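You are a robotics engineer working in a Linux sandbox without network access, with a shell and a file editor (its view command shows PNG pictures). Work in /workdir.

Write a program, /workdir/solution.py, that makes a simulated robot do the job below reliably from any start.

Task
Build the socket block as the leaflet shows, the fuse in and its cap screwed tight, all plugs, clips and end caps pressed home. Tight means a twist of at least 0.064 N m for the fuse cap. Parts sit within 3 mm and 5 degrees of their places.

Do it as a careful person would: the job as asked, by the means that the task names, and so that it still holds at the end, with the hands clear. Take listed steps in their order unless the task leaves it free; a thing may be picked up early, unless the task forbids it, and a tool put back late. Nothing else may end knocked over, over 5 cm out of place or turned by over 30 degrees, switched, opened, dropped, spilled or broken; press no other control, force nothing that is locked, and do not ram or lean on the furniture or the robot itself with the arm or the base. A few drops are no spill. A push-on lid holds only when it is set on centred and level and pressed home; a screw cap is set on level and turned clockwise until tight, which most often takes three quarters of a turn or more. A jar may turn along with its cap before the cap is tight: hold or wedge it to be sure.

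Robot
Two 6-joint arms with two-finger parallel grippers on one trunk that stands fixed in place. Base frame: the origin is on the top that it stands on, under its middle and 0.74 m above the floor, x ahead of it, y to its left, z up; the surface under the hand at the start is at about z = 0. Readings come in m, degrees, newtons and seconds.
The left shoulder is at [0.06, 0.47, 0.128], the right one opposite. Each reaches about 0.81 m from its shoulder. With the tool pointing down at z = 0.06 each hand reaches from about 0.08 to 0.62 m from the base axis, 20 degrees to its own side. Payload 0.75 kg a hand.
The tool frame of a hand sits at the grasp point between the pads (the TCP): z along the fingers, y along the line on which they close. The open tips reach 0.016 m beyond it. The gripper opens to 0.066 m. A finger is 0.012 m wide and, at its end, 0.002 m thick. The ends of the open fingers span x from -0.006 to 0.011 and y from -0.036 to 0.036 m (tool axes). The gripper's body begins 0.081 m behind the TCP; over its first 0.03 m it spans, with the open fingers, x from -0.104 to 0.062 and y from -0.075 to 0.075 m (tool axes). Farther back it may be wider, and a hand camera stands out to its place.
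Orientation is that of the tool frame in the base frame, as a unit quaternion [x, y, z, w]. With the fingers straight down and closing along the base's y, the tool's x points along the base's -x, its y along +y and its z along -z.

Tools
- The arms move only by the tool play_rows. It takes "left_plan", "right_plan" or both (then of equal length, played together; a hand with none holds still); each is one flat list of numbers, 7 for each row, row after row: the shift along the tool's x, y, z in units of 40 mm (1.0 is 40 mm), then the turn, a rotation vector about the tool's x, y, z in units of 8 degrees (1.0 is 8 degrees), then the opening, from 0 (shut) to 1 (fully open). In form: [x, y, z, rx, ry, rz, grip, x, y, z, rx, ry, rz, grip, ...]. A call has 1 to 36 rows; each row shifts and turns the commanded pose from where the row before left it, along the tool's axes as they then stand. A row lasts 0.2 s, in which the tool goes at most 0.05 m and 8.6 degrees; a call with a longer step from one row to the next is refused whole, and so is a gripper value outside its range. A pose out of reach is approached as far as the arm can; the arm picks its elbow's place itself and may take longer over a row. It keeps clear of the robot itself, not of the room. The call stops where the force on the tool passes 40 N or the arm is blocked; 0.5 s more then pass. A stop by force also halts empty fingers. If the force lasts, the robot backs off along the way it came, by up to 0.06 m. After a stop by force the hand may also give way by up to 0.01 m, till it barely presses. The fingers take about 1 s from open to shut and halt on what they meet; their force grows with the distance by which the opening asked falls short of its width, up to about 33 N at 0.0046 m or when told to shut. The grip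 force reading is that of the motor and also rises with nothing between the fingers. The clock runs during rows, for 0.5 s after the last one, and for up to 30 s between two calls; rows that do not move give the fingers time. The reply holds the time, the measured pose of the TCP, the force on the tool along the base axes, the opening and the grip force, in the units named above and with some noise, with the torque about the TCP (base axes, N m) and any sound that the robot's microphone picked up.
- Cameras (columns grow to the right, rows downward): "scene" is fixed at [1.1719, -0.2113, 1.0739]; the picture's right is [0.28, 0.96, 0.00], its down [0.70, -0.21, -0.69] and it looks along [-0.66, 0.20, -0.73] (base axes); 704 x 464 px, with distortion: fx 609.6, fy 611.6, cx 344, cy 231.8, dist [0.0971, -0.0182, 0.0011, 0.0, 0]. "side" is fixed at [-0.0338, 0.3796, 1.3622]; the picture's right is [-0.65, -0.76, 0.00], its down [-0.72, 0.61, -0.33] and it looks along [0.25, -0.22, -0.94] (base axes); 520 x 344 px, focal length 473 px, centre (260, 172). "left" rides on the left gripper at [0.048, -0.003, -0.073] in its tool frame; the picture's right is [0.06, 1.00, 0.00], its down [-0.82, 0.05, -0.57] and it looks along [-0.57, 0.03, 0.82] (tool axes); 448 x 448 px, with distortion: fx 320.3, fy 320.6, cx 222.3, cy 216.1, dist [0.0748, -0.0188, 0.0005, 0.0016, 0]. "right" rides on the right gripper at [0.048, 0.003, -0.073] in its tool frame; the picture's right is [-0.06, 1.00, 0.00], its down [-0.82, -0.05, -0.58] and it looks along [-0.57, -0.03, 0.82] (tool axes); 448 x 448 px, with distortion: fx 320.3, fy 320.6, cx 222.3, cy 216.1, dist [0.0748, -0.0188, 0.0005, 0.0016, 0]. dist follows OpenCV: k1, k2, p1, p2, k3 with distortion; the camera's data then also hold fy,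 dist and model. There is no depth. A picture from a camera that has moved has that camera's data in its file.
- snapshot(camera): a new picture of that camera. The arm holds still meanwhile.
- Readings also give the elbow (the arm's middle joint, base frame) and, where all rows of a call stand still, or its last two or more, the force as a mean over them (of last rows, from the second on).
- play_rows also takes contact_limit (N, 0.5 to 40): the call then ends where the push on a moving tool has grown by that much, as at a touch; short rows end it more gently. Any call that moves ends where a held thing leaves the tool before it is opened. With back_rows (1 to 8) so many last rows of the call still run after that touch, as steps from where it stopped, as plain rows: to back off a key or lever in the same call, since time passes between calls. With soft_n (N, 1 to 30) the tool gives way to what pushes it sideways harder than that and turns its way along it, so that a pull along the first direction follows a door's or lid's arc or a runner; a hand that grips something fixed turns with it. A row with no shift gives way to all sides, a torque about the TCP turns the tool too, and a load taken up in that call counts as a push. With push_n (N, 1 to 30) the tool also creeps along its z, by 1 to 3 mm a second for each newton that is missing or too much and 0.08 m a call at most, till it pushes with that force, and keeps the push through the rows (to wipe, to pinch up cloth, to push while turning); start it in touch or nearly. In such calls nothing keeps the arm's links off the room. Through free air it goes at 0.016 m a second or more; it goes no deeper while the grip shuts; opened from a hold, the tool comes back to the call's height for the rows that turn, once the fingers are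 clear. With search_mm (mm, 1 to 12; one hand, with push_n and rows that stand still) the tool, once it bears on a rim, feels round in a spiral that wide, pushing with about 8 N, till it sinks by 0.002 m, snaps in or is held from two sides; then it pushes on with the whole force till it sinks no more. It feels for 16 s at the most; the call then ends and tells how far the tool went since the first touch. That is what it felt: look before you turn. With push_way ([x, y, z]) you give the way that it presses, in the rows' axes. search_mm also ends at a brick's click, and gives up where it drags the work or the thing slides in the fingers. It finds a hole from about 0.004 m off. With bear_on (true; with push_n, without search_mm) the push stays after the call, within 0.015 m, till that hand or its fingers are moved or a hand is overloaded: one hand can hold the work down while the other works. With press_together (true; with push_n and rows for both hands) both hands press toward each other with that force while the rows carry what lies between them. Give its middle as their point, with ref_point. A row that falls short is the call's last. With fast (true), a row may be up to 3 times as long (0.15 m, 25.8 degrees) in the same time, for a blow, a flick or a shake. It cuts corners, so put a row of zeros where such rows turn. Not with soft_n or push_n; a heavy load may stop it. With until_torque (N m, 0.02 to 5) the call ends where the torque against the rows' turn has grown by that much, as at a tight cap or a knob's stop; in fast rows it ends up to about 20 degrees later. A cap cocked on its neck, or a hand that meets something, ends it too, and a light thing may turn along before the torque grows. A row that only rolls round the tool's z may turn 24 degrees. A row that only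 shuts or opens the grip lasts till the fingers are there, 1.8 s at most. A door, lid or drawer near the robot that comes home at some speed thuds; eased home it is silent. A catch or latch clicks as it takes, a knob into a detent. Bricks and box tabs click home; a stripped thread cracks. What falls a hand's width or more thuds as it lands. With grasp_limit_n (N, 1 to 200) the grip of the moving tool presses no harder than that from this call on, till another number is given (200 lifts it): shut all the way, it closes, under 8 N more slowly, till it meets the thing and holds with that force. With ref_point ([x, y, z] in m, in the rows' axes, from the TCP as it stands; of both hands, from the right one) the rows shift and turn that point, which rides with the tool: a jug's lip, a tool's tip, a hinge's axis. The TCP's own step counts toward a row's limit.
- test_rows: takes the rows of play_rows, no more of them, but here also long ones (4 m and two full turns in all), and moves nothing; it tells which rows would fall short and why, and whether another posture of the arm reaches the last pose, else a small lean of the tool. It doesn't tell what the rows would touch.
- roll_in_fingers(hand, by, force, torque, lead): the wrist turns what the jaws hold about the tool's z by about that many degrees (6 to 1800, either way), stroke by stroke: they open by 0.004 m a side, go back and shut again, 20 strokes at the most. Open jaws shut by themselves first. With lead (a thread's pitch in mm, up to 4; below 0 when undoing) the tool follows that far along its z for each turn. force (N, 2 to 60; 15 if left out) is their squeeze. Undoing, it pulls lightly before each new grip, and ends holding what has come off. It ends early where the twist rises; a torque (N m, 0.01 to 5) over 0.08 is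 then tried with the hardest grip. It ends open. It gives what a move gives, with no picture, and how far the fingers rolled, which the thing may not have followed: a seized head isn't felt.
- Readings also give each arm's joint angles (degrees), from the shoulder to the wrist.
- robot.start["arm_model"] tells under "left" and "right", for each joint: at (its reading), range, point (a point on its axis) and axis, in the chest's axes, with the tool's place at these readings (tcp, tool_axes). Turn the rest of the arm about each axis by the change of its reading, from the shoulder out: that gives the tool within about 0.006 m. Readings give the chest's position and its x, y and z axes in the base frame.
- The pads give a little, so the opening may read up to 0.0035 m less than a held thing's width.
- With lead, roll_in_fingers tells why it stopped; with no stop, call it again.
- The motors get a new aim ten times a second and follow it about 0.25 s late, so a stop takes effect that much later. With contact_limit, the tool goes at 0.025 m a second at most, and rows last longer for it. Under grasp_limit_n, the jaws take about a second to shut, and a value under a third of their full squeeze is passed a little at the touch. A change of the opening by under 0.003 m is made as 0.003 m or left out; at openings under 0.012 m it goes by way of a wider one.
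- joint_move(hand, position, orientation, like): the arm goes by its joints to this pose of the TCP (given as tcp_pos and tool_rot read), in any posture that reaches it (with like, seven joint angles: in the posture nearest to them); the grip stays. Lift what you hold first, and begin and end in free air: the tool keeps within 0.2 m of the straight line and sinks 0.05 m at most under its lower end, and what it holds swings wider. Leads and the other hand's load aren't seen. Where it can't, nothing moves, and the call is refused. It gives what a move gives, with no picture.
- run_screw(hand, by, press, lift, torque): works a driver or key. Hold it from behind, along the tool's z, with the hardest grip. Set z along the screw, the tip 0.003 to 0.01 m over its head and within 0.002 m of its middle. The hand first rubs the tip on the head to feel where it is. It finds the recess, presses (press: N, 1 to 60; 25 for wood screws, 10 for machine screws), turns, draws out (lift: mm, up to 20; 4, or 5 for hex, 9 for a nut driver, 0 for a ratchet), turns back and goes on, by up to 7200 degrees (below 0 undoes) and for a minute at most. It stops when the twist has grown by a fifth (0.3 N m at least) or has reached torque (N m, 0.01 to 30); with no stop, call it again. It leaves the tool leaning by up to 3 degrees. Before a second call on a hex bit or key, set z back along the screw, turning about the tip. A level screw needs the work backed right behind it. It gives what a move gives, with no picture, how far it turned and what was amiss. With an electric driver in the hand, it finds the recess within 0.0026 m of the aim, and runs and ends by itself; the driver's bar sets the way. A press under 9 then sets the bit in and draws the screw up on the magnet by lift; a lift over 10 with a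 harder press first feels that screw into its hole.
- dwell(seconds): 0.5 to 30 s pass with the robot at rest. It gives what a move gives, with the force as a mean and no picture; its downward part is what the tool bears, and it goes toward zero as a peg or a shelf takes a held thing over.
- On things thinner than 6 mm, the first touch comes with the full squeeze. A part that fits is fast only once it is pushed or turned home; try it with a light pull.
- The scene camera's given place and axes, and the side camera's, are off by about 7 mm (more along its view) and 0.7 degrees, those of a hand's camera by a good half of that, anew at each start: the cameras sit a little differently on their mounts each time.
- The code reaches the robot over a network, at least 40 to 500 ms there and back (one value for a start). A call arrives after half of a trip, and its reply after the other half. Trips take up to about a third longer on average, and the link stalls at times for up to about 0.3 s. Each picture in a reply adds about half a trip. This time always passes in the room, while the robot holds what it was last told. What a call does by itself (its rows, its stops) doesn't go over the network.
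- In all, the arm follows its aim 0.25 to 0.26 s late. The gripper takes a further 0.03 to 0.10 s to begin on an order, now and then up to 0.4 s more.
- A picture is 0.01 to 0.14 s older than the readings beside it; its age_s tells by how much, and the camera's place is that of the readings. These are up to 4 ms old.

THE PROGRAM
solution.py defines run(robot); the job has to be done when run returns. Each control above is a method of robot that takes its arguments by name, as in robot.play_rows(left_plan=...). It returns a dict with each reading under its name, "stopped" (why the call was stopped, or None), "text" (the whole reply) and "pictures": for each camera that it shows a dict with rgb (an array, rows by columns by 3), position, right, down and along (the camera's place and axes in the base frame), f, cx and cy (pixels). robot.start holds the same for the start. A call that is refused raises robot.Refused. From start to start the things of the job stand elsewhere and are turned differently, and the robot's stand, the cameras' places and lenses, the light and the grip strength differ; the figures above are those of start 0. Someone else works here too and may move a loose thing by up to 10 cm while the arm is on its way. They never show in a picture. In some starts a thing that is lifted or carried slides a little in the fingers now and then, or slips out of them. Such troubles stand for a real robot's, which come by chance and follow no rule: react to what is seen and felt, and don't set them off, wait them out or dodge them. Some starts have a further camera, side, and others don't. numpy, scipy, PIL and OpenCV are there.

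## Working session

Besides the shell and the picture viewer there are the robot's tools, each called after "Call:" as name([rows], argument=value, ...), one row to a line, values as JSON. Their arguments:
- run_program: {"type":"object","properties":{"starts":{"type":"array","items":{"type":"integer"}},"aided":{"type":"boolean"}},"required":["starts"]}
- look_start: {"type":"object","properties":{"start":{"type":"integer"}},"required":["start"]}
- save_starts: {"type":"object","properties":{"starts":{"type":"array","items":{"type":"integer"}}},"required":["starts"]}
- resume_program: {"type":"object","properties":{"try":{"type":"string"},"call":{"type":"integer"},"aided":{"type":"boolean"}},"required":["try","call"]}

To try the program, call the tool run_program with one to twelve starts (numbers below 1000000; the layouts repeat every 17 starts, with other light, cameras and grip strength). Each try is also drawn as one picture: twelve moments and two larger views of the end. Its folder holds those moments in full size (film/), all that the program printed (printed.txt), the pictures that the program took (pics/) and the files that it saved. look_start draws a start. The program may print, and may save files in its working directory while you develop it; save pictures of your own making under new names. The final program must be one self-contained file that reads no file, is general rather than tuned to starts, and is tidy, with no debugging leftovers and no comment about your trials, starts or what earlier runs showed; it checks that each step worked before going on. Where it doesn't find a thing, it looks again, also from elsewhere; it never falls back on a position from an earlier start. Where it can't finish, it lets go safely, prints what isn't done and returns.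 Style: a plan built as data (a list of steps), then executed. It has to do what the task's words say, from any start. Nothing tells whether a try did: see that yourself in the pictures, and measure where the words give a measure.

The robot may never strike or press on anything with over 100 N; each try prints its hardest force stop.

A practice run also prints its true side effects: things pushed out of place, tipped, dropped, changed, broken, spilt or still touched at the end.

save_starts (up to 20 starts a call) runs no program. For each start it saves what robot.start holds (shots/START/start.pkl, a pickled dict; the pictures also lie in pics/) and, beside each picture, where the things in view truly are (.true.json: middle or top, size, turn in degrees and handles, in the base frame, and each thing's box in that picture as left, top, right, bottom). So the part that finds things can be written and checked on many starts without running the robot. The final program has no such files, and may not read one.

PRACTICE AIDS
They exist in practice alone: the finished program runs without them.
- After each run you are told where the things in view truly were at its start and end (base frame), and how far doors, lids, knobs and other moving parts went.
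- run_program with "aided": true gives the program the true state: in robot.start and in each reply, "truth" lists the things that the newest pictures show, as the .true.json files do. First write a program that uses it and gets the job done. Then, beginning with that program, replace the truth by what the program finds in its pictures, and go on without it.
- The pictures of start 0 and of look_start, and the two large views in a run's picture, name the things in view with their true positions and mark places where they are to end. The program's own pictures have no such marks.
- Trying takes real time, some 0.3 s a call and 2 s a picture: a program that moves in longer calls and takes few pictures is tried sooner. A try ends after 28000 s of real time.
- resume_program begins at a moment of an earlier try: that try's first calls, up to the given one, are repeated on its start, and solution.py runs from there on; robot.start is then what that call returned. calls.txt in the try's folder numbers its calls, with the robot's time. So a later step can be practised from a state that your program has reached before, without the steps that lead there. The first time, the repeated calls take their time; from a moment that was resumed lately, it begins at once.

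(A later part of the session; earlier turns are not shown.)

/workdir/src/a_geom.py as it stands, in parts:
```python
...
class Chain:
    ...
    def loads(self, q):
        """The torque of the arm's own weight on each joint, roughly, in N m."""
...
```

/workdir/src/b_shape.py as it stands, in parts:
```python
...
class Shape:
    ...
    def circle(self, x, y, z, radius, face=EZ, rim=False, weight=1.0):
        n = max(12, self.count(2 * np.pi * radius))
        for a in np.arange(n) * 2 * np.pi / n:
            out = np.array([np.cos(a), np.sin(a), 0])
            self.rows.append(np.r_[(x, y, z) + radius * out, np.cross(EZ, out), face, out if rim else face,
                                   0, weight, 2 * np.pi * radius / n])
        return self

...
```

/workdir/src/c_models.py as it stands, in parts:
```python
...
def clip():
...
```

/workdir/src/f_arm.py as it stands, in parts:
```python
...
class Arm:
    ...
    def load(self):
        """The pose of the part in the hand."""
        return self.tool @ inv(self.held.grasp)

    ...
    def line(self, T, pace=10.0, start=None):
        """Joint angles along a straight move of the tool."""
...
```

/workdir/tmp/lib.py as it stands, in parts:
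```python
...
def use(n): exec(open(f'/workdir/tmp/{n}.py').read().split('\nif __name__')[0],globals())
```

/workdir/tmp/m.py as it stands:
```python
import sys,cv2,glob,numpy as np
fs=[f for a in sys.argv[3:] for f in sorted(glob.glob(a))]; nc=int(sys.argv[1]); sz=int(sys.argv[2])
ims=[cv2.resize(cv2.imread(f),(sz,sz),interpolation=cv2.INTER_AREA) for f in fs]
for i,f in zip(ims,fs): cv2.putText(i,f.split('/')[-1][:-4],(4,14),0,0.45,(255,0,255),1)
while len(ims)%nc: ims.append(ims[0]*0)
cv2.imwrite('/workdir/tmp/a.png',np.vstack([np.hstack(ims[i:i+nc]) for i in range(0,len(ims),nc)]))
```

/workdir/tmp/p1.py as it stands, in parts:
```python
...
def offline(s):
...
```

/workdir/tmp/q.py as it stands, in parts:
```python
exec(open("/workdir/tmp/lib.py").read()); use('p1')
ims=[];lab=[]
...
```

```bash
cd /workdir; cut -c1-200 runs/016_start3/log.txt | head -90; python3 tmp/m.py 5 380 'runs/016_start3/v*.jpg'
```

```text
[47] === step 0 end cap
[51] confirm end cap [-0.36  0.2  -0.04 -0.   -0.   -0.24] <fill 0.80 edges 0.82/174 q 2.45 lead 51>
[51] plan end cap 10.3 [('pick', 'left', 0), ('put', 'left', 0), ('pick', 'right', 0), ('pass', 'right', 37), ('fit', 'left', 0)]
[53] before grasp end cap [ 0.35 -0.16  0.33  0.06 -0.08 -0.14] <fill 0.84 edges 0.82/120 q 2.48 lead 0> <cam 0.79/566 ok 1.0>
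[56] at grasp end cap [ 0.67 -0.69  0.17  0.2   0.07  0.21] sweep 4.199999999999999 width 65.9
[57] closed 56.8 of 57.6 [ 0.39 -1.17  0.75  0.17 -0.09  0.21]
[59] inspect end cap [-1.8   0.02  0.15  0.01 -2.64 -0.12] share 0.39 of 152, best 0.82 of 148 [-1.8   0.02  0.15  0.01 -2.64 -0.12] SLID width 56.8
[59] plan end cap 7.4 [('put', 'left', 2), ('pick', 'right', 2), ('pass', 'right', 37), ('fit', 'left', 0)]
[61] inspect end cap [ 0.04 -0.04  0.09  0.03  2.52 -0.07] share 0.89 of 150, best 0.90 of 150 [ 0.11 -0.03 -0.02  0.04  2.93 -0.07]  width 56.8
[65] lowered end cap [-0.22 -0.2   0.44 -0.06  0.04  0.06]
[72] confirm end cap [ 0.23  0.12  0.05 -0.    0.   -0.01] <fill 0.79 edges 0.85/162 q 2.49 lead 44>
[72] plan end cap 5.7 [('pick', 'right', 0), ('pass', 'right', 37), ('fit', 'left', 0)]
[74] before grasp end cap [ 0.04 -0.    0.08 -0.14  0.37 -0.11] <fill 0.84 edges 0.83/131 q 2.50 lead 0> <cam 0.74/403 ok 0.8>
[79] at grasp end cap [ 0.22 -0.52  1.21 -0.02 -0.08 -0.14] sweep 4.199999999999999 width 65.9
[80] closed 56.8 of 57.6 [ 0.53 -0.53  0.71 -0.02 -0.09  0.2 ]
[82] inspect end cap [ 0.44  0.03 -0.56  0.03  0.31  0.02] share 0.88 of 157, best 0.89 of 157 [ 0.47  0.03 -0.61  0.02  0.47  0.01]  width 56.8
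[82] plan end cap 4.0 [('pass', 'right', 37), ('fit', 'left', 0)]
[84] inspect end cap [ 0.23 -0.09 -0.06 -0.1  -0.65 -0.  ] share 0.70 of 155, best 0.74 of 155 [ 0.11 -0.13  0.28 -0.06 -2.64  0.03]  width 56.8
[86] hand over end cap [ 0.32 -0.66 -0.33 -0.03 -0.08 -0.15] share 0.94 of 59 <cam 0.92/226 ok 1.0> [np.float64(0.94), np.float64(0.51), np.float64(0.94), np.float64(0.47), np.float64(0.94)]
[90] at grasp end cap [-0.56 -0.2  -0.28 -0.04 -0.17 -0.09] sweep 4.5 width 27.0
[91] closed 16.8 of 18.0 [-0.01  0.69 -1.17 -0.    0.01  0.  ]
[95] inspect end cap [ 0.33 -0.07 -0.61 -0.04  1.15  0.11] share 0.60 of 63, best 0.82 of 62 [-2.11  0.06 -2.67  0.03 -1.22 -0.16]  width 16.8
[95] plan end cap 0.0 [('fit', 'left', 1)]
[97] inspect end cap [ 0.35  0.05 -0.09  0.03  0.1  -0.04] share 0.63 of 62, best 0.85 of 61 [-2.26 -0.05 -1.93 -0.03 -3.05  0.17]  width 16.8
[102]   feel 0 [0. 0.] hover [-0.23 -0.1   2.56] now [ 0.97 -0.12 -0.71 -0.18 -0.33 -0.15] [0.8, -2.0, 3.6]
[103]   feel 2.5 [0. 0.] hover [-0.23 -0.1   2.56] now [ 1.12  0.16 -1.59 -0.19 -0.1   0.3 ] [-4.9, 5.3, 3.4]
[104]   feel 5 [0. 0.] hover [-0.23 -0.1   2.56] now [ 1.14  0.06 -1.5  -0.19 -0.22  0.07] [0.5, -0.3, 2.9]
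[105]   feel 6 [ 1.13 -0.05 -1.91 -0.3  -0.21 -0.05] [0.2, -1.4, 18.3] 
[106]   push 9 [  4.92 159.78  53.48] [0.8, -1.4, 19.0] 
[107]   push 12 [  3.22 159.68  51.67] [2.1, -3.4, 18.7] 
[108]   push 15 [  1.82 159.78  50.39] [3.7, -4.6, 23.2] 
[109]   push 18 [  1.43 159.99  50.26] [5.4, -6.1, 27.0] 
[110]   push 21 [  0.73 160.29  49.94] [7.4, -8.3, 30.5] 
[111]   push 24 [  0.32 160.38  49.72] [8.1, -9.9, 34.9] 
[112]   push 26 [ -0.37 160.39  48.97] [9.4, -9.9, 34.3] 
[113] pressed end cap False [-4.13  0.32  1.15 -1.09 -1.04 -0.06]
[119] measure end cap [ 2.7   0.    3.77  1.09 -7.34  0.11] <fill 0.67 edges 0.86/91 q 2.39 lead 0> at [ -1.43 160.32  38.82] 89.96832355075887
[119] RESULT end cap False [-1.43  0.32  4.92  0.02 -8.38 -0.03]
[119] saved s0
[119] === step 1 switch module
[125] confirm switch module [ 0.44 -1.37  0.08 -0.01 -0.02 -0.73] <fill 0.21 edges 0.84/326 q 1.89 lead 106>
[127] confirm switch module [ 0.28 -1.43 -0.94 -0.98 -0.71 -0.89] <fill 0.33 edges 0.78/513 q 1.89 lead 158>
[129] confirm switch module [ 0.16 -0.96 -0.67 -0.74 -0.5  -0.86] <fill 0.39 edges 0.75/697 q 1.90 lead 225>
[129] plan switch module 2.4 [('pick', 'right', 15), ('fit', 'right', 15)]
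[132] before grasp switch module [-0.19  0.17 -0.59 -0.28  0.51 -0.02] <fill 0.25 edges 0.67/203 q 1.59 lead 0> <cam 0.91/163 ok 0.9>
[139] at grasp switch module [ 0.43  0.54  2.72  0.19 -0.18  0.09] sweep 7.0 width 55.8
[140] closed 41.4 of 41.6 [ 0.82 -0.34  2.28 -0.1  -0.06 -0.32]
[142] inspect switch module [ 0.04 -0.12  0.56 -0.12  0.62 -0.07] share 0.56 of 216, best 0.65 of 215 [ 0.18 -0.13  0.2   0.07 -1.86  0.05]  width 41.4
[142] plan switch module 0.8 [('fit', 'right', 14)]
[144] inspect switch module [ 1.56  0.   -1.59  0.2  -1.07 -0.12] share 0.57 of 215, best 0.80 of 216 [ 1.56  0.   -1.59  0.2  -1.07 -0.12] SLID width 41.4
[147] lowered switch module [ 0.8  -0.31  0.12  0.12 -0.25 -0.24]
[148]   slide to -180 0 [-0.84  1.27  0.42 -0.03 -0.05 -0.29] [-5.4, -5.9, 0.2]
[149]   slide to -164 0 [-0.37  0.84  0.28  0.25 -0.14  0.12] [-6.2, -8.7, 5.3]
[150]   slide to 85.7 0.0 [   0.38 -231.22    0.84   -1.63    0.05    1.95] [5.5, 4.2, 5.2]
[151]   slide to 85.7 0.0 [   0.52 -230.19    0.94   -2.66    0.14    2.24] [-1.8, -3.5, 7.4]
[152]   slide to 85.7 0.0 [   1.02 -229.17    0.94   -3.53    0.56    2.41] [3.8, 4.0, 5.9]
[153]   slide to 85.7 0.0 [   1.18 -228.01    1.1    -3.93    0.83    2.38] [-4.9, -7.3, 4.7]
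[161] measure switch module [ 0.15 -2.12 -0.    0.28  0.   -0.31] <fill 0.55 edges 0.74/331 q 2.02 lead 0> at [   0.74 -145.6    38.09] -87.8983592396316
[161] direct 1.451124 left
[164] before grasp switch module [ 0.07  0.37 -0.    0.51 -0.28 -0.14] <fill 0.50 edges 0.62/213 q 1.74 lead 0> <cam 0.84/417 ok 2.2>
[173] at grasp switch module [ 0.52  0.18  0.91 -0.04 -0.08 -0.2 ] sweep 7.0 width 55.8
[174] closed 41.4 of 41.6 [ 1.91 -0.64  0.87 -0.28 -0.33 -0.16]
[176]   slide to 128.0 0.0 [-1.12 -1.16  0.61 -0.22 -0.16  0.12] [11.3, -20.7, 0.0]
[183] measure switch module [ 0.24  0.49  0.22  0.09 -0.   -0.12] <fill 0.48 edges 0.77/313 q 2.03 lead 0> at [ -0.92 127.25  38.33] -89.84118751256683
[183] RESULT switch module [-0.92  1.25  0.33 -0.37 -0.22  0.16]
[183] saved s1
[183] === step 2 white outlet
[188] confirm white outlet [-0.01 -0.06  0.   -0.01 -0.   -0.08] <fill 0.83 edges 0.86/278 q 2.56 lead 74>
[188] plan white outlet 3.0 [('pick', 'left', 0), ('put', 'left', 0), ('pick', 'right', 0), ('fit', 'right', 0)]
[190] before grasp white outlet [-0.07 -0.07 -0.27 -0.24  0.07  0.06] <fill 0.83 edges 0.83/177 q 2.48 lead 0> <cam 0.97/88 ok 1.3>
[195] at grasp white outlet [-0.09 -0.59 -0.62 -0.02 -0.18  0.  ] sweep 7.0 width 56.3
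[196] closed 45.0 of 41.6 [-1.99 -0.46 -1.08  0.12  0.04  0.  ]
[198] Traceback (most recent call last):
  File "solution.py", line 2202, in run
    try: f(Spy(robot))
         ~^^^^^^^^^^^^
  File "solution.py", line 2214, in run
    log('=== step',k,step.part); getattr(job,step.action)(step); save(job,f's{k}')
                                 ~~~~~~~~~~~~~~~~~~~~~~~~^^^^^^
  File "solution.py", line 2135, in slide
    arm, _ = self.fetch(part, [self.rail.T @ ENTRY], 25, home)
             ~~~~~~~~~~^^^^^^^^^^^^^^^^^^^^^^^^^^^^^^^^^^^^^^^
  File "solution.py", line 1974, in fetch
    self.pick(arm, part, grasp)
    ~~~~~~~~~^^^^^^^^^^^^^^^^^^
  File "solution.py", line 1896, in pick
    self.take(arm, part, grasp)
    ~~~~~~~~~^^^^^^^^^^^^^^^^^^
  File "solution.py", line 1892, in take
    part.grasp = self.close_on(arm, part, found.T, grasp, sweep)
```

View /workdir/tmp/a.png

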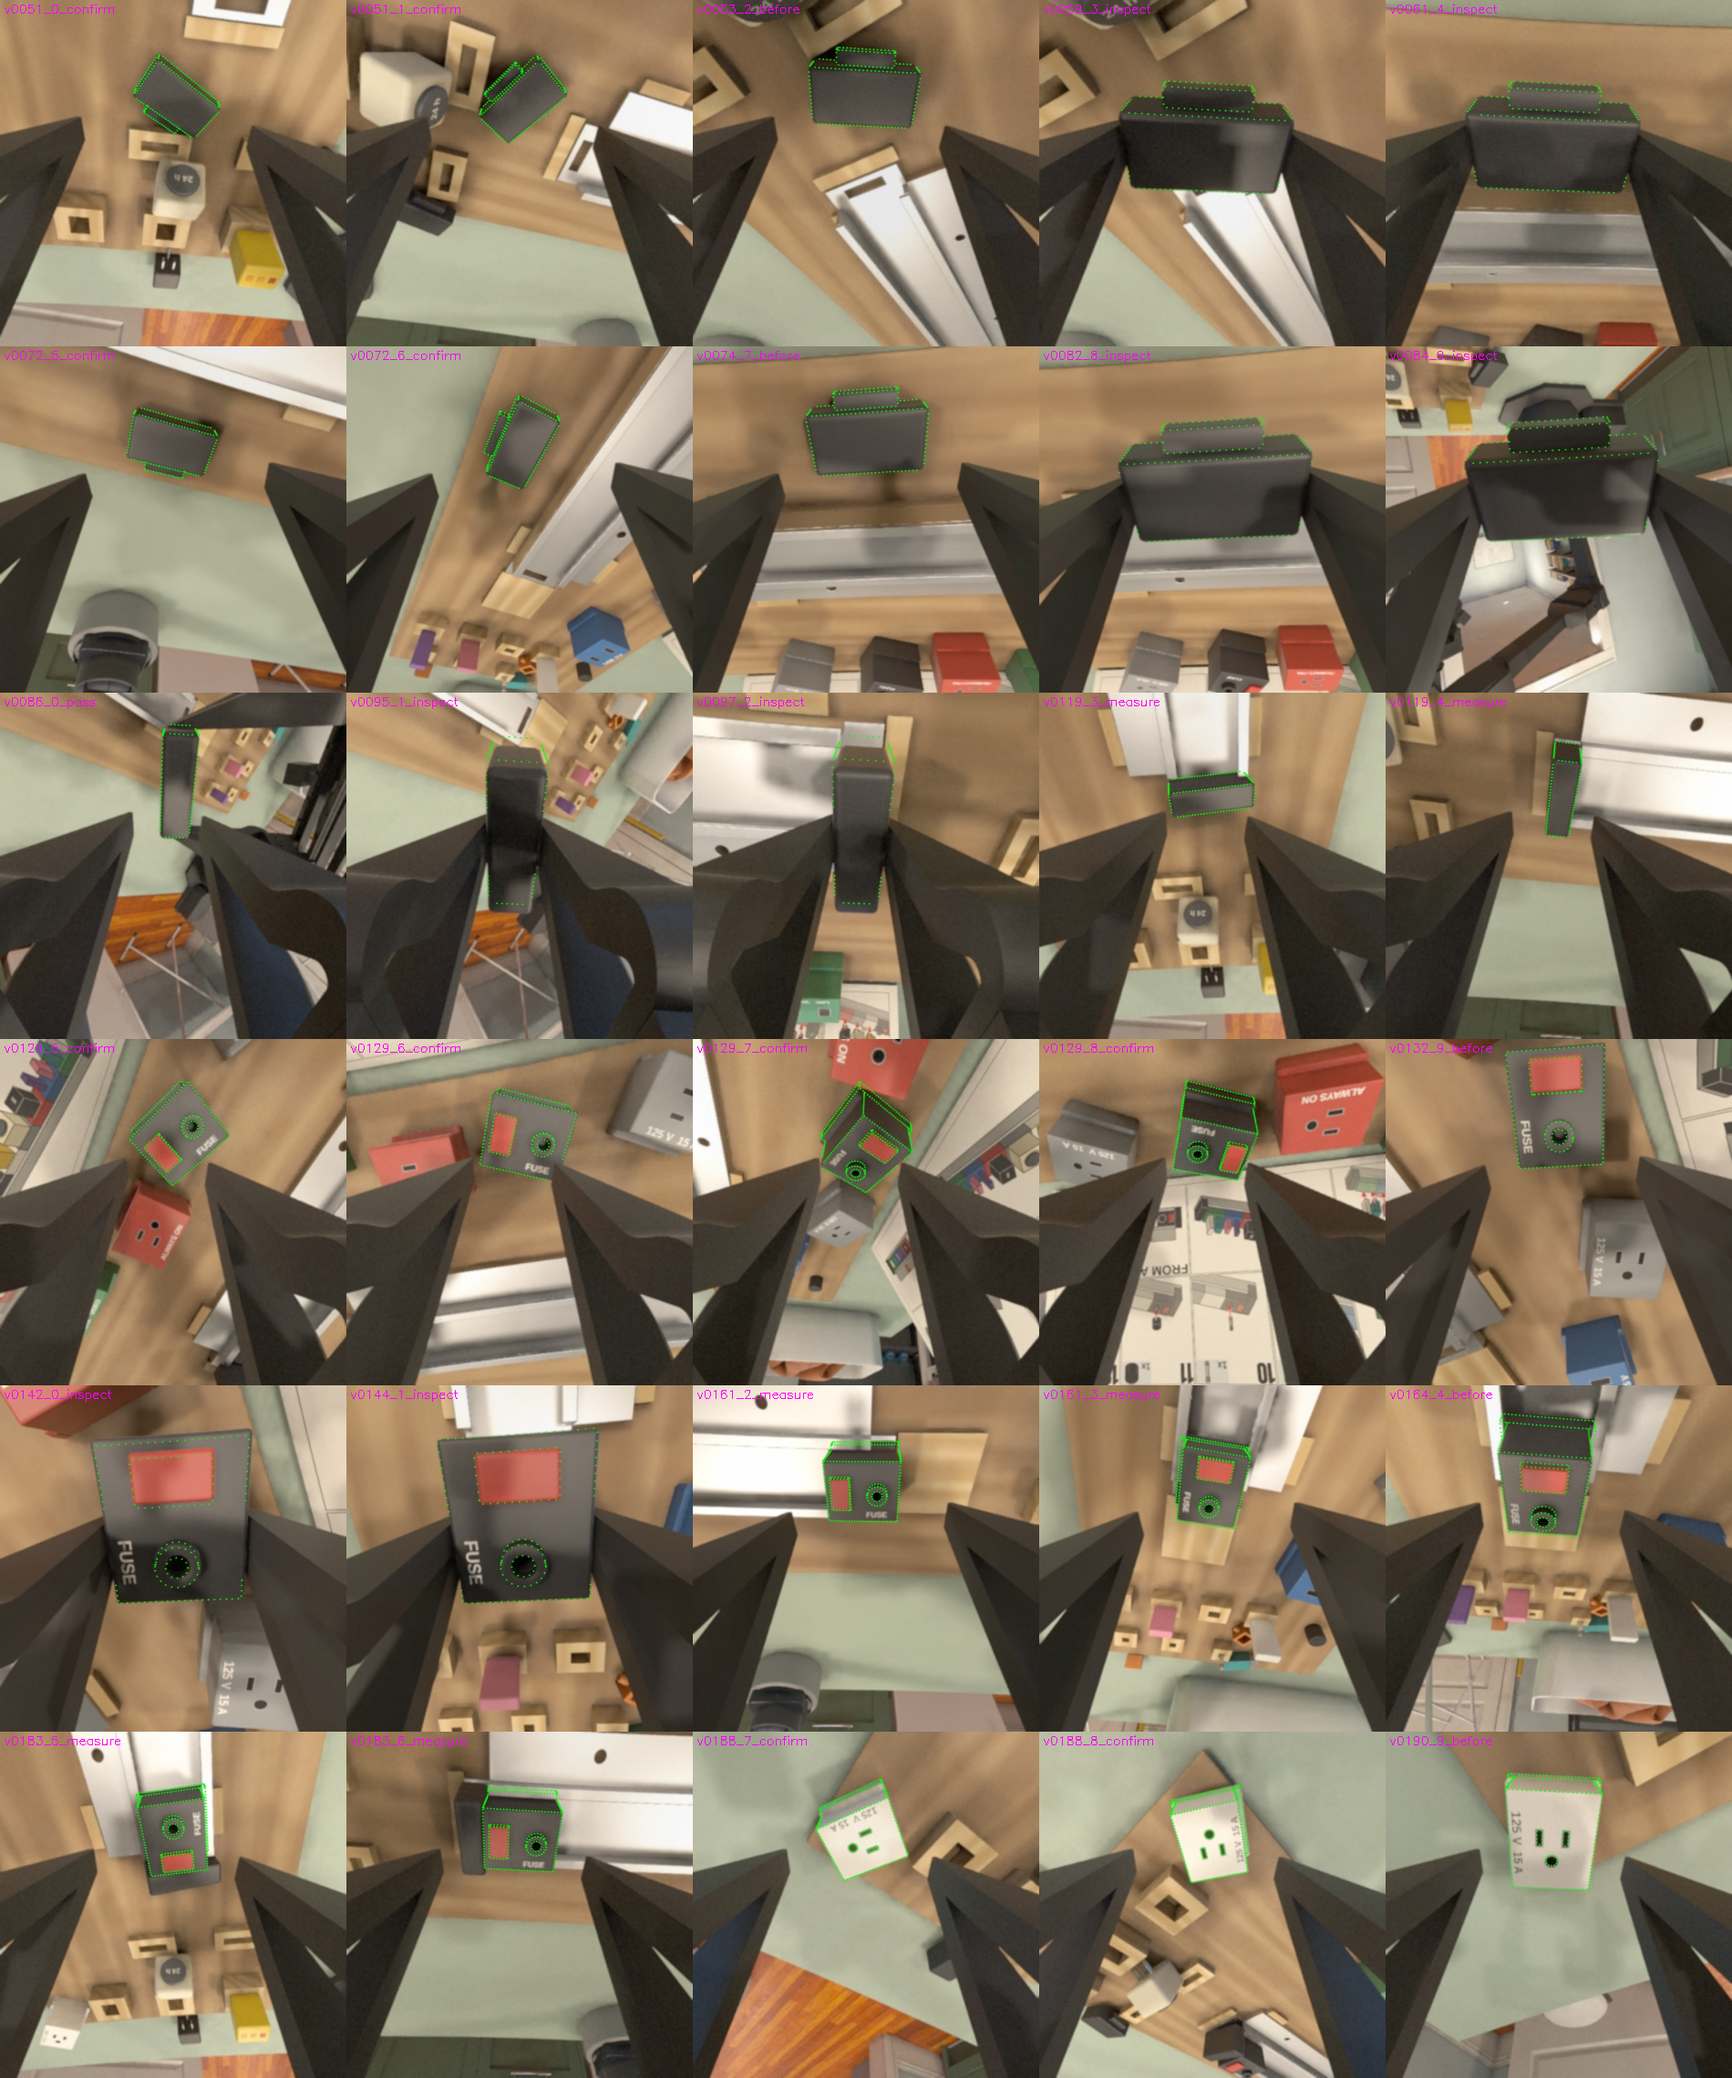

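```bash
cd /workdir && export OMP_NUM_THREADS=1 OPENBLAS_NUM_THREADS=1 && cat > tmp/tr.py <<'E'
import pickle,sys,numpy as np
np.set_printoptions(precision=2,suppress=True,linewidth=200)
T=pickle.load(open(f'/workdir/runs/{sys.argv[1]}/trace.pkl','rb')); a,b=int(sys.argv[2]),int(sys.argv[3])
for r in T:
    if a<=r['call']<=b: print(r['call'],r['hand'][0],r['t'],'q',r['q'],'cmd-q',r['cmd']-r['q'] if 'cmd' in r else '','F',r['F'],'w',round(r['w'],1),r['g'],(r['stopped'] or '')[:60])
E
python3 tmp/tr.py 016_start3 193 198; python3 tmp/tr.py 016_start3 100 113; python3 tmp/tr.py 016_start3 55 57;  python3 tmp/tr.py 016_start3 138 140; tail -12 runs/016_start3/calls.txt | cut -c1-200; ls runs/016_start3 | head -5
```

```text
193 l 352.6 q [ -6.71 -58.88  83.04  -0.8   63.   -67.35] cmd-q [-0.41 -1.85 -0.12  0.64 -0.52 -0.35] F [3.8, 0.4, -3.1] w 56.3 0.0 
194 l 354.1 q [ -6.92 -57.11  85.53  -0.69  58.4  -67.66] cmd-q [-0.32  0.4   0.14  0.64 -0.3  -0.27] F [2.0, 1.7, 4.0] w 56.3 0.2 
195 l 354.8 q [ -6.77 -56.66  85.02  -0.7   59.02 -67.41] cmd-q [-0.2   0.25 -0.34  0.49 -0.36 -0.14] F [-10.1, 1.2, -0.5] w 56.3 0.0 
196 l 356.3 q [ -6.7  -56.52  84.69  -0.84  58.98 -67.27] cmd-q [-0.27  0.11 -0.01  0.62 -0.32 -0.27] F [-0.6, 0.2, 2.9] w 45.0 33.4 
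197 l 357.3 q [ -6.74 -56.53  84.73  -0.65  58.94 -67.34] cmd-q [-0.23  0.12 -0.05  0.43 -0.27 -0.2 ] F [-4.4, 0.8, 1.0] w 55.8 0.0 
198 l 358.7 q [ -6.76 -59.44  80.29  -0.73  66.63 -67.31] cmd-q [-0.2  -2.08  0.22  0.58 -0.56 -0.28] F [0.6, 0.8, -7.0] w 55.8 0.0 
100 l 173.2 q [-48.27 -68.19  99.37   0.87  55.79 -50.8 ] cmd-q [-0.09 -0.53  0.47 -0.41 -0.44  0.34] F [-0.2, 0.4, -0.9] w 16.8 33.2 
101 l 174.0 q [-48.22 -68.25  99.45   0.78  55.52 -50.36] cmd-q [ 0.02 -0.9   0.66 -0.18 -0.66  0.09] F [5.5, -4.5, -0.5] w 16.8 33.5 
102 l 174.8 q [-48.18 -68.06  99.92   1.03  54.39 -50.47] cmd-q [-0.07  0.81  0.56 -0.24 -0.33 -0.21] F [0.8, -2.0, 3.6] w 16.8 33.0 
103 l 175.6 q [-48.04 -67.9   99.88   0.82  54.42 -50.68] cmd-q [-0.24  0.86  0.16 -0.3   0.05  0.01] F [-4.9, 5.3, 3.4] w 16.8 32.9 
104 l 176.4 q [-48.1  -67.94  99.92   0.92  54.34 -50.56] cmd-q [-0.28  0.34  0.41 -0.25  0.17  0.12] F [0.5, -0.3, 2.9] w 16.8 32.7 
105 l 177.2 q [-48.06 -67.94 100.01   0.82  54.16 -50.36] cmd-q [-0.07  1.3   1.05 -0.17 -0.56 -0.19] F [0.2, -1.4, 18.3] w 16.8 32.8 
106 l 178.1 q [-48.09 -67.98 100.12   0.85  53.93 -50.52] cmd-q [-0.    1.59  1.22 -0.32 -0.44  0.17] F [0.8, -1.4, 19.0] w 16.8 33.2 
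107 l 179.1 q [-48.26 -68.01 100.58   0.77  53.42 -50.65] cmd-q [ 0.13  1.83  1.08 -0.26 -0.09  0.14] F [2.1, -3.4, 18.7] w 16.8 33.2 
108 l 180.1 q [-48.36 -68.   100.85   0.67  53.21 -50.58] cmd-q [ 0.07  2.03  1.46 -0.25 -0.33 -0.06] F [3.7, -4.6, 23.2] w 16.8 32.8 
109 l 181.1 q [-48.4  -68.14 101.09   0.69  52.95 -50.63] cmd-q [-0.    2.43  1.69 -0.37 -0.22  0.06] F [5.4, -6.1, 27.0] w 16.8 33.0 
110 l 182.1 q [-48.45 -68.31 101.41   0.71  52.64 -50.58] cmd-q [ 0.02  2.7   1.81 -0.4  -0.08 -0.04] F [7.4, -8.3, 30.5] w 16.8 32.6 
111 l 183.1 q [-48.45 -68.39 101.57   0.62  52.46 -50.65] cmd-q [-0.03  2.86  2.16 -0.33 -0.14  0.07] F [8.1, -9.9, 34.9] w 16.8 33.2 
112 l 184.1 q [-48.55 -68.56 102.     0.67  51.88 -50.77] cmd-q [ 0.06  3.11  2.03 -0.45  0.32  0.14] F [9.4, -9.9, 34.3] w 17.0 33.3 
113 l 185.1 q [-48.7  -68.84 102.19   1.02  51.75 -51.14] cmd-q [ 0.12  0.14  0.03 -0.55 -0.28  0.39] F [2.4, -0.9, 4.0] w 16.8 33.2 
55 l 99.7 q [-38.19 -70.33 104.93   0.35  52.6   79.7 ] cmd-q [ 0.39  0.13  0.65 -0.06 -0.36  0.67] F [2.6, -2.5, 0.8] w 65.9 0.1 
56 l 100.8 q [-37.82 -68.59 106.5   -0.15  49.3   80.93] cmd-q [ 0.21  0.99  0.28 -0.05 -0.11  0.22] F [0.9, -1.2, 4.1] w 65.9 0.0 
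57 l 102.3 q [-37.69 -68.45 106.43  -0.24  49.37  81.12] cmd-q [ 0.07  0.85  0.34  0.05 -0.18  0.03] F [-1.7, 0.0, 4.9] w 56.8 32.9 
138 r 242.9 q [ 46.71 -21.62  22.47   3.46  77.78 158.61] cmd-q [ 0.13 -2.69  1.    0.03 -0.67 -0.22] F [18.2, 16.9, 0.3] w 55.8 0.0 
139 r 243.7 q [ 46.75 -21.91  22.87   3.55  77.54 158.63] cmd-q [ 0.14 -2.4   0.66  0.1  -0.48 -0.25] F [19.0, 19.2, 0.9] w 55.8 0.0 
140 r 245.2 q [ 46.77 -22.15  23.3    3.77  77.08 158.19] cmd-q [ 0.12 -2.16  0.22 -0.12 -0.03  0.19] F [4.6, 4.5, 0.4] w 41.4 32.3 
187 343.2 s play_rows
188 343.3 s snapshot
189 349.8 s play_rows
190 350.0 s snapshot
191 351.0 s play_rows
192 351.9 s play_rows
193 352.6 s play_rows
194 354.1 s play_rows
195 354.8 s play_rows
196 356.3 s play_rows
197 357.3 s play_rows
198 358.7 s play_rows
calls.txt
film
film.png
log.txt
pics
```

```bash
cd /workdir && cp solution.py tmp/keep.py && cat > solution.py <<'E'
import cv2
def run(robot):
    print(robot.start['left_width'])
    for k in range(3):
        r=robot.play_rows(left_plan=[0,0,0,0,0,0,0]); print(r['time'],r['left_width'],r['left_gripper_force'])
        p=robot.snapshot(camera='left')['pictures']['left']; cv2.imwrite(f'v{k}.png',p['rgb'][:,:,::-1])
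    r=robot.play_rows(left_plan=[0,0,-0.5,0,0,0,0]*2); print(r['time'],r['left_width'],r['left_gripper_force'])
    p=robot.snapshot(camera='left')['pictures']['left']; cv2.imwrite(f'v3.png',p['rgb'][:,:,::-1])
    print(r['text'])
E
```

```text
(no output)
```

Call:
resume_program(try="016_start3", call=196)

```text
start 3: the program ran to its end; ended at 360 s after 8 calls; force stops 4, the hardest at 43 N; side effects: block white is still touched; picture: runs/017_start3/film.png
truly, at the start (base frame, m): switch module middle [0.481, 0.005, 0.033], turned -112.0 degrees; white outlet module middle [0.495, 0.414, 0.03], turned 59.0 degrees; grey outlet module middle [0.482, -0.085, 0.03], turned -118.0 degrees; red outlet module middle [0.47, 0.075, 0.03], turned -90.0 degrees; charger module middle [0.429, -0.178, 0.03], turned 83.0 degrees; data module middle [0.501, 0.161, 0.03], turned -91.0 degrees; end cap middle [0.215, 0.316, 0.021], turned 180.0 degrees; end cap middle [0.348, 0.26, 0.019], turned 62.0 degrees; fuse cap middle [0.481, -0.282, 0.02], turned -4.0 degrees; cord clip middle [0.261, -0.401, 0.011], turned -91.0 degrees; cord clip middle [0.392, -0.297, 0.019], turned 131.0 degrees; outlet tester middle [0.255, 0.39, 0.044], turned 0.0 degrees; plug timer middle [0.335, 0.338, 0.033], turned 87.0 degrees; phone charger middle [0.33, 0.468, 0.019], turned -179.0 degrees; memory stick middle [0.24, -0.265, 0.042], turned 0.0 degrees; card reader middle [0.295, -0.265, 0.039], turned 0.0 degrees
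truly, at the end (base frame, m): switch module middle [0.313, 0.17, 0.041], turned -90.0 degrees; white outlet module middle [0.494, 0.42, 0.054], turned 59.0 degrees; grey outlet module middle [0.481, -0.079, 0.03], turned -118.0 degrees; red outlet module middle [0.469, 0.081, 0.03], turned -90.0 degrees; charger module middle [0.427, -0.172, 0.03], turned 83.0 degrees; data module middle [0.5, 0.167, 0.03], turned -91.0 degrees; fuse middle [0.373, -0.333, 0.028], turned -91.0 degrees; end cap middle [0.213, 0.323, 0.02], turned 180.0 degrees; end cap middle [0.313, 0.204, 0.032], turned 90.0 degrees; fuse cap middle [0.479, -0.276, 0.02], turned -4.0 degrees; cord clip middle [0.261, -0.404, 0.009], turned 100.0 degrees; cord clip middle [0.39, -0.291, 0.019], turned 135.0 degrees; outlet tester middle [0.254, 0.397, 0.044], turned 0.0 degrees; plug timer middle [0.335, 0.345, 0.033], turned 88.0 degrees; phone charger middle [0.33, 0.474, 0.019], turned -180.0 degrees; memory stick middle [0.239, -0.258, 0.042], turned 0.0 degrees
0.045
357.3 0.0445 31.2
358.2 0.0445 31.2
359.2 0.0445 31.0
360.3 0.0445 31.7
time: 360.3
left_tcp_pos: [0.4954, 0.4164, 0.0654]
left_tool_rot: [-0.508, 0.862, -0.012, 0.001]
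left_ft_force: [0.7, -0.1, -5.8]
left_moment: [0.0, -0.18, 0.03]
left_width: 0.0445
left_gripper_force: 31.7
left_joint angles: [6.6, 20.7, 0.0, 93.4, 1.1, 65.0, 67.1]
left_elbow: [0.221, 0.4518, 0.388]
right_tcp_pos: [0.3426, -0.3561, 0.2753]
right_tool_rot: [-0.187, 0.982, 0.012, -0.002]
right_ft_force: [1.1, -0.4, -0.3]
right_moment: [0.0, -0.03, -0.05]
right_width: 0.0563
right_gripper_force: 0.0
right_joint angles: [21.0, -9.8, 0.0, 91.9, 1.4, 97.9, -0.3]
right_elbow: [0.067, -0.467, 0.434]
left joints allow a turn about the tool's z of: [240.0, -100.0]
chest position: [0.0, 0.0, 0.1279]
chest axes: [[1.0, 0.0, 0.0], [0.0, 1.0, 0.0], [0.0, 0.0, 1.0]]
stops so far: 4, the hardest at 43 N
```

```bash
cd /workdir; python3 tmp/m.py 2 600 'runs/017_start3/v[03].png'
```

```text
(no output)
```

View /workdir/tmp/a.png

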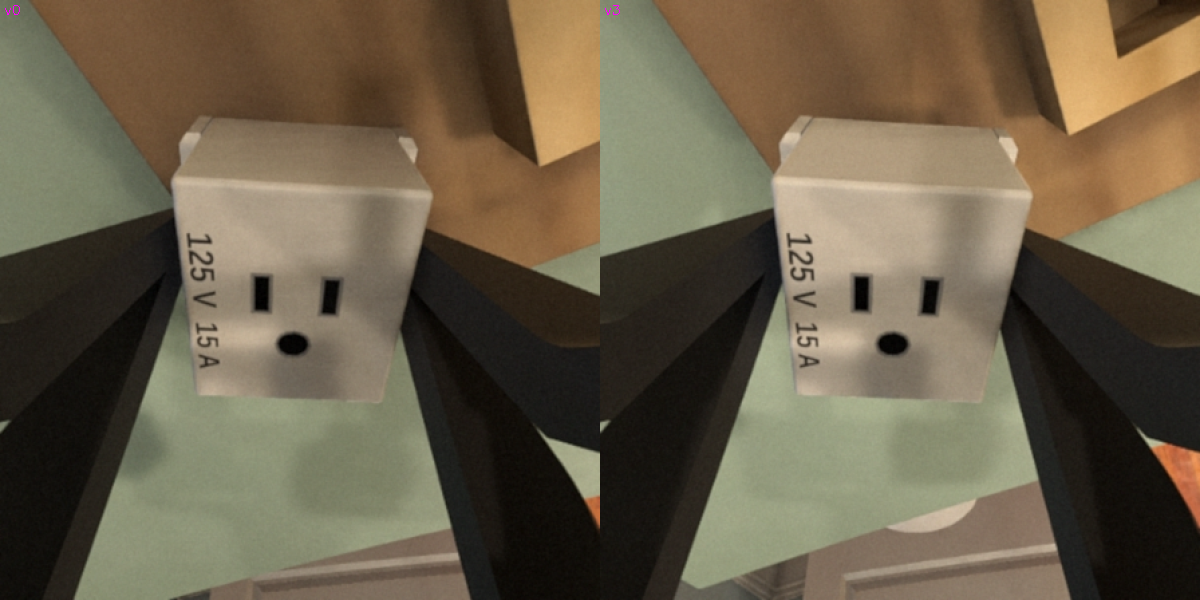

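```bash
cd /workdir && export OMP_NUM_THREADS=1 OPENBLAS_NUM_THREADS=1 && cat > tmp/play.py <<'E'
exec(open("/workdir/tmp/lib.py").read()); use('p1')
cell=offline(3); ch={a.hand:a.chain for a in cell.arms}
rows=[]
for f in glob.glob('runs/*/trace.pkl'):
    if not any(a in f for a in sys.argv[1:]): continue
    T=pickle.load(open(f,'rb')); last={}
    for r in T:
        h=r['hand']
        if 'cmd' in r and h in last and not r['stopped'] and not r.get('force') and not ('016' in f and (102<=r['call']<=113 or 147<=r['call']<=155 or 175<=r['call']<=177)):
            rows.append((r['cmd']-r['q'],r.get('way',r['q']-last[h]['q']),ch[h].loads(r['q']),r['cmd']-last[h].get('cmd',r['cmd']),r['q']-last[h]['q']))
        last[h]=r
E_,W,L,DC,DQ=(np.array(x) for x in zip(*rows)); print(len(E_))
im=np.full((800,1500,3),255,np.uint8)
for j in range(6):
    ox,oy=500*(j%3),400*(j//3); sc=60 if j==1 else 120; lm=max(np.abs(L[:,j]).max(),0.1)
    cv2.line(im,(ox,oy+200),(ox+500,oy+200),(0,0,0)); cv2.putText(im,f'j{j} load max {lm:.1f}; grid 1deg',(ox+5,oy+15),0,0.5,(0,0,0))
    for g in (-3,-2,-1,1,2,3):
        if abs(g*sc)<200: cv2.line(im,(ox,oy+200-g*sc),(ox+500,oy+200-g*sc),(200,200,200))
    for e,w,l,dq in zip(E_[:,j],W[:,j],L[:,j],DQ[:,j]):
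        c=(0,0,255) if w>0.3 and dq>.3 else (255,0,0) if w<-0.3 and dq<-.3 else (150,150,150)
        cv2.circle(im,(int(ox+250+240*l/lm),int(np.clip(oy+200-e*sc,oy,oy+399))),4 if abs(dq)>3 else 2,c,-1)
    for s in (1,-1):
        m=(W[:,j]*s>0.3)&(DQ[:,j]*s>0.3); A=np.c_[np.ones(m.sum()),L[m,j]]; x=np.linalg.lstsq(A,E_[m,j],rcond=None)[0]; print(j,s,m.sum(),x,np.std(E_[m,j]-A@x).round(2))
cv2.imwrite('tmp/a.png',im)
E
python3 tmp/play.py 016 013 014
```

```text
162
0 1 18 [0.04 0.  ] 0.22
0 -1 25 [-0.12  0.  ] 0.29
1 1 41 [ 1.72 -0.2 ] 0.69
1 -1 32 [ 0.59 -0.31] 0.5
2 1 50 [-1.65  0.62] 0.6
2 -1 36 [-1.97  0.46] 1.19
3 1 33 [ 0.01 -0.95] 0.25
3 -1 22 [-0.24 -2.05] 0.39
4 1 37 [ 0.12 -1.1 ] 0.48
4 -1 47 [-0.32 -0.99] 0.67
5 1 34 [0.15 0.  ] 0.28
5 -1 38 [-0.08  0.  ] 0.31
```

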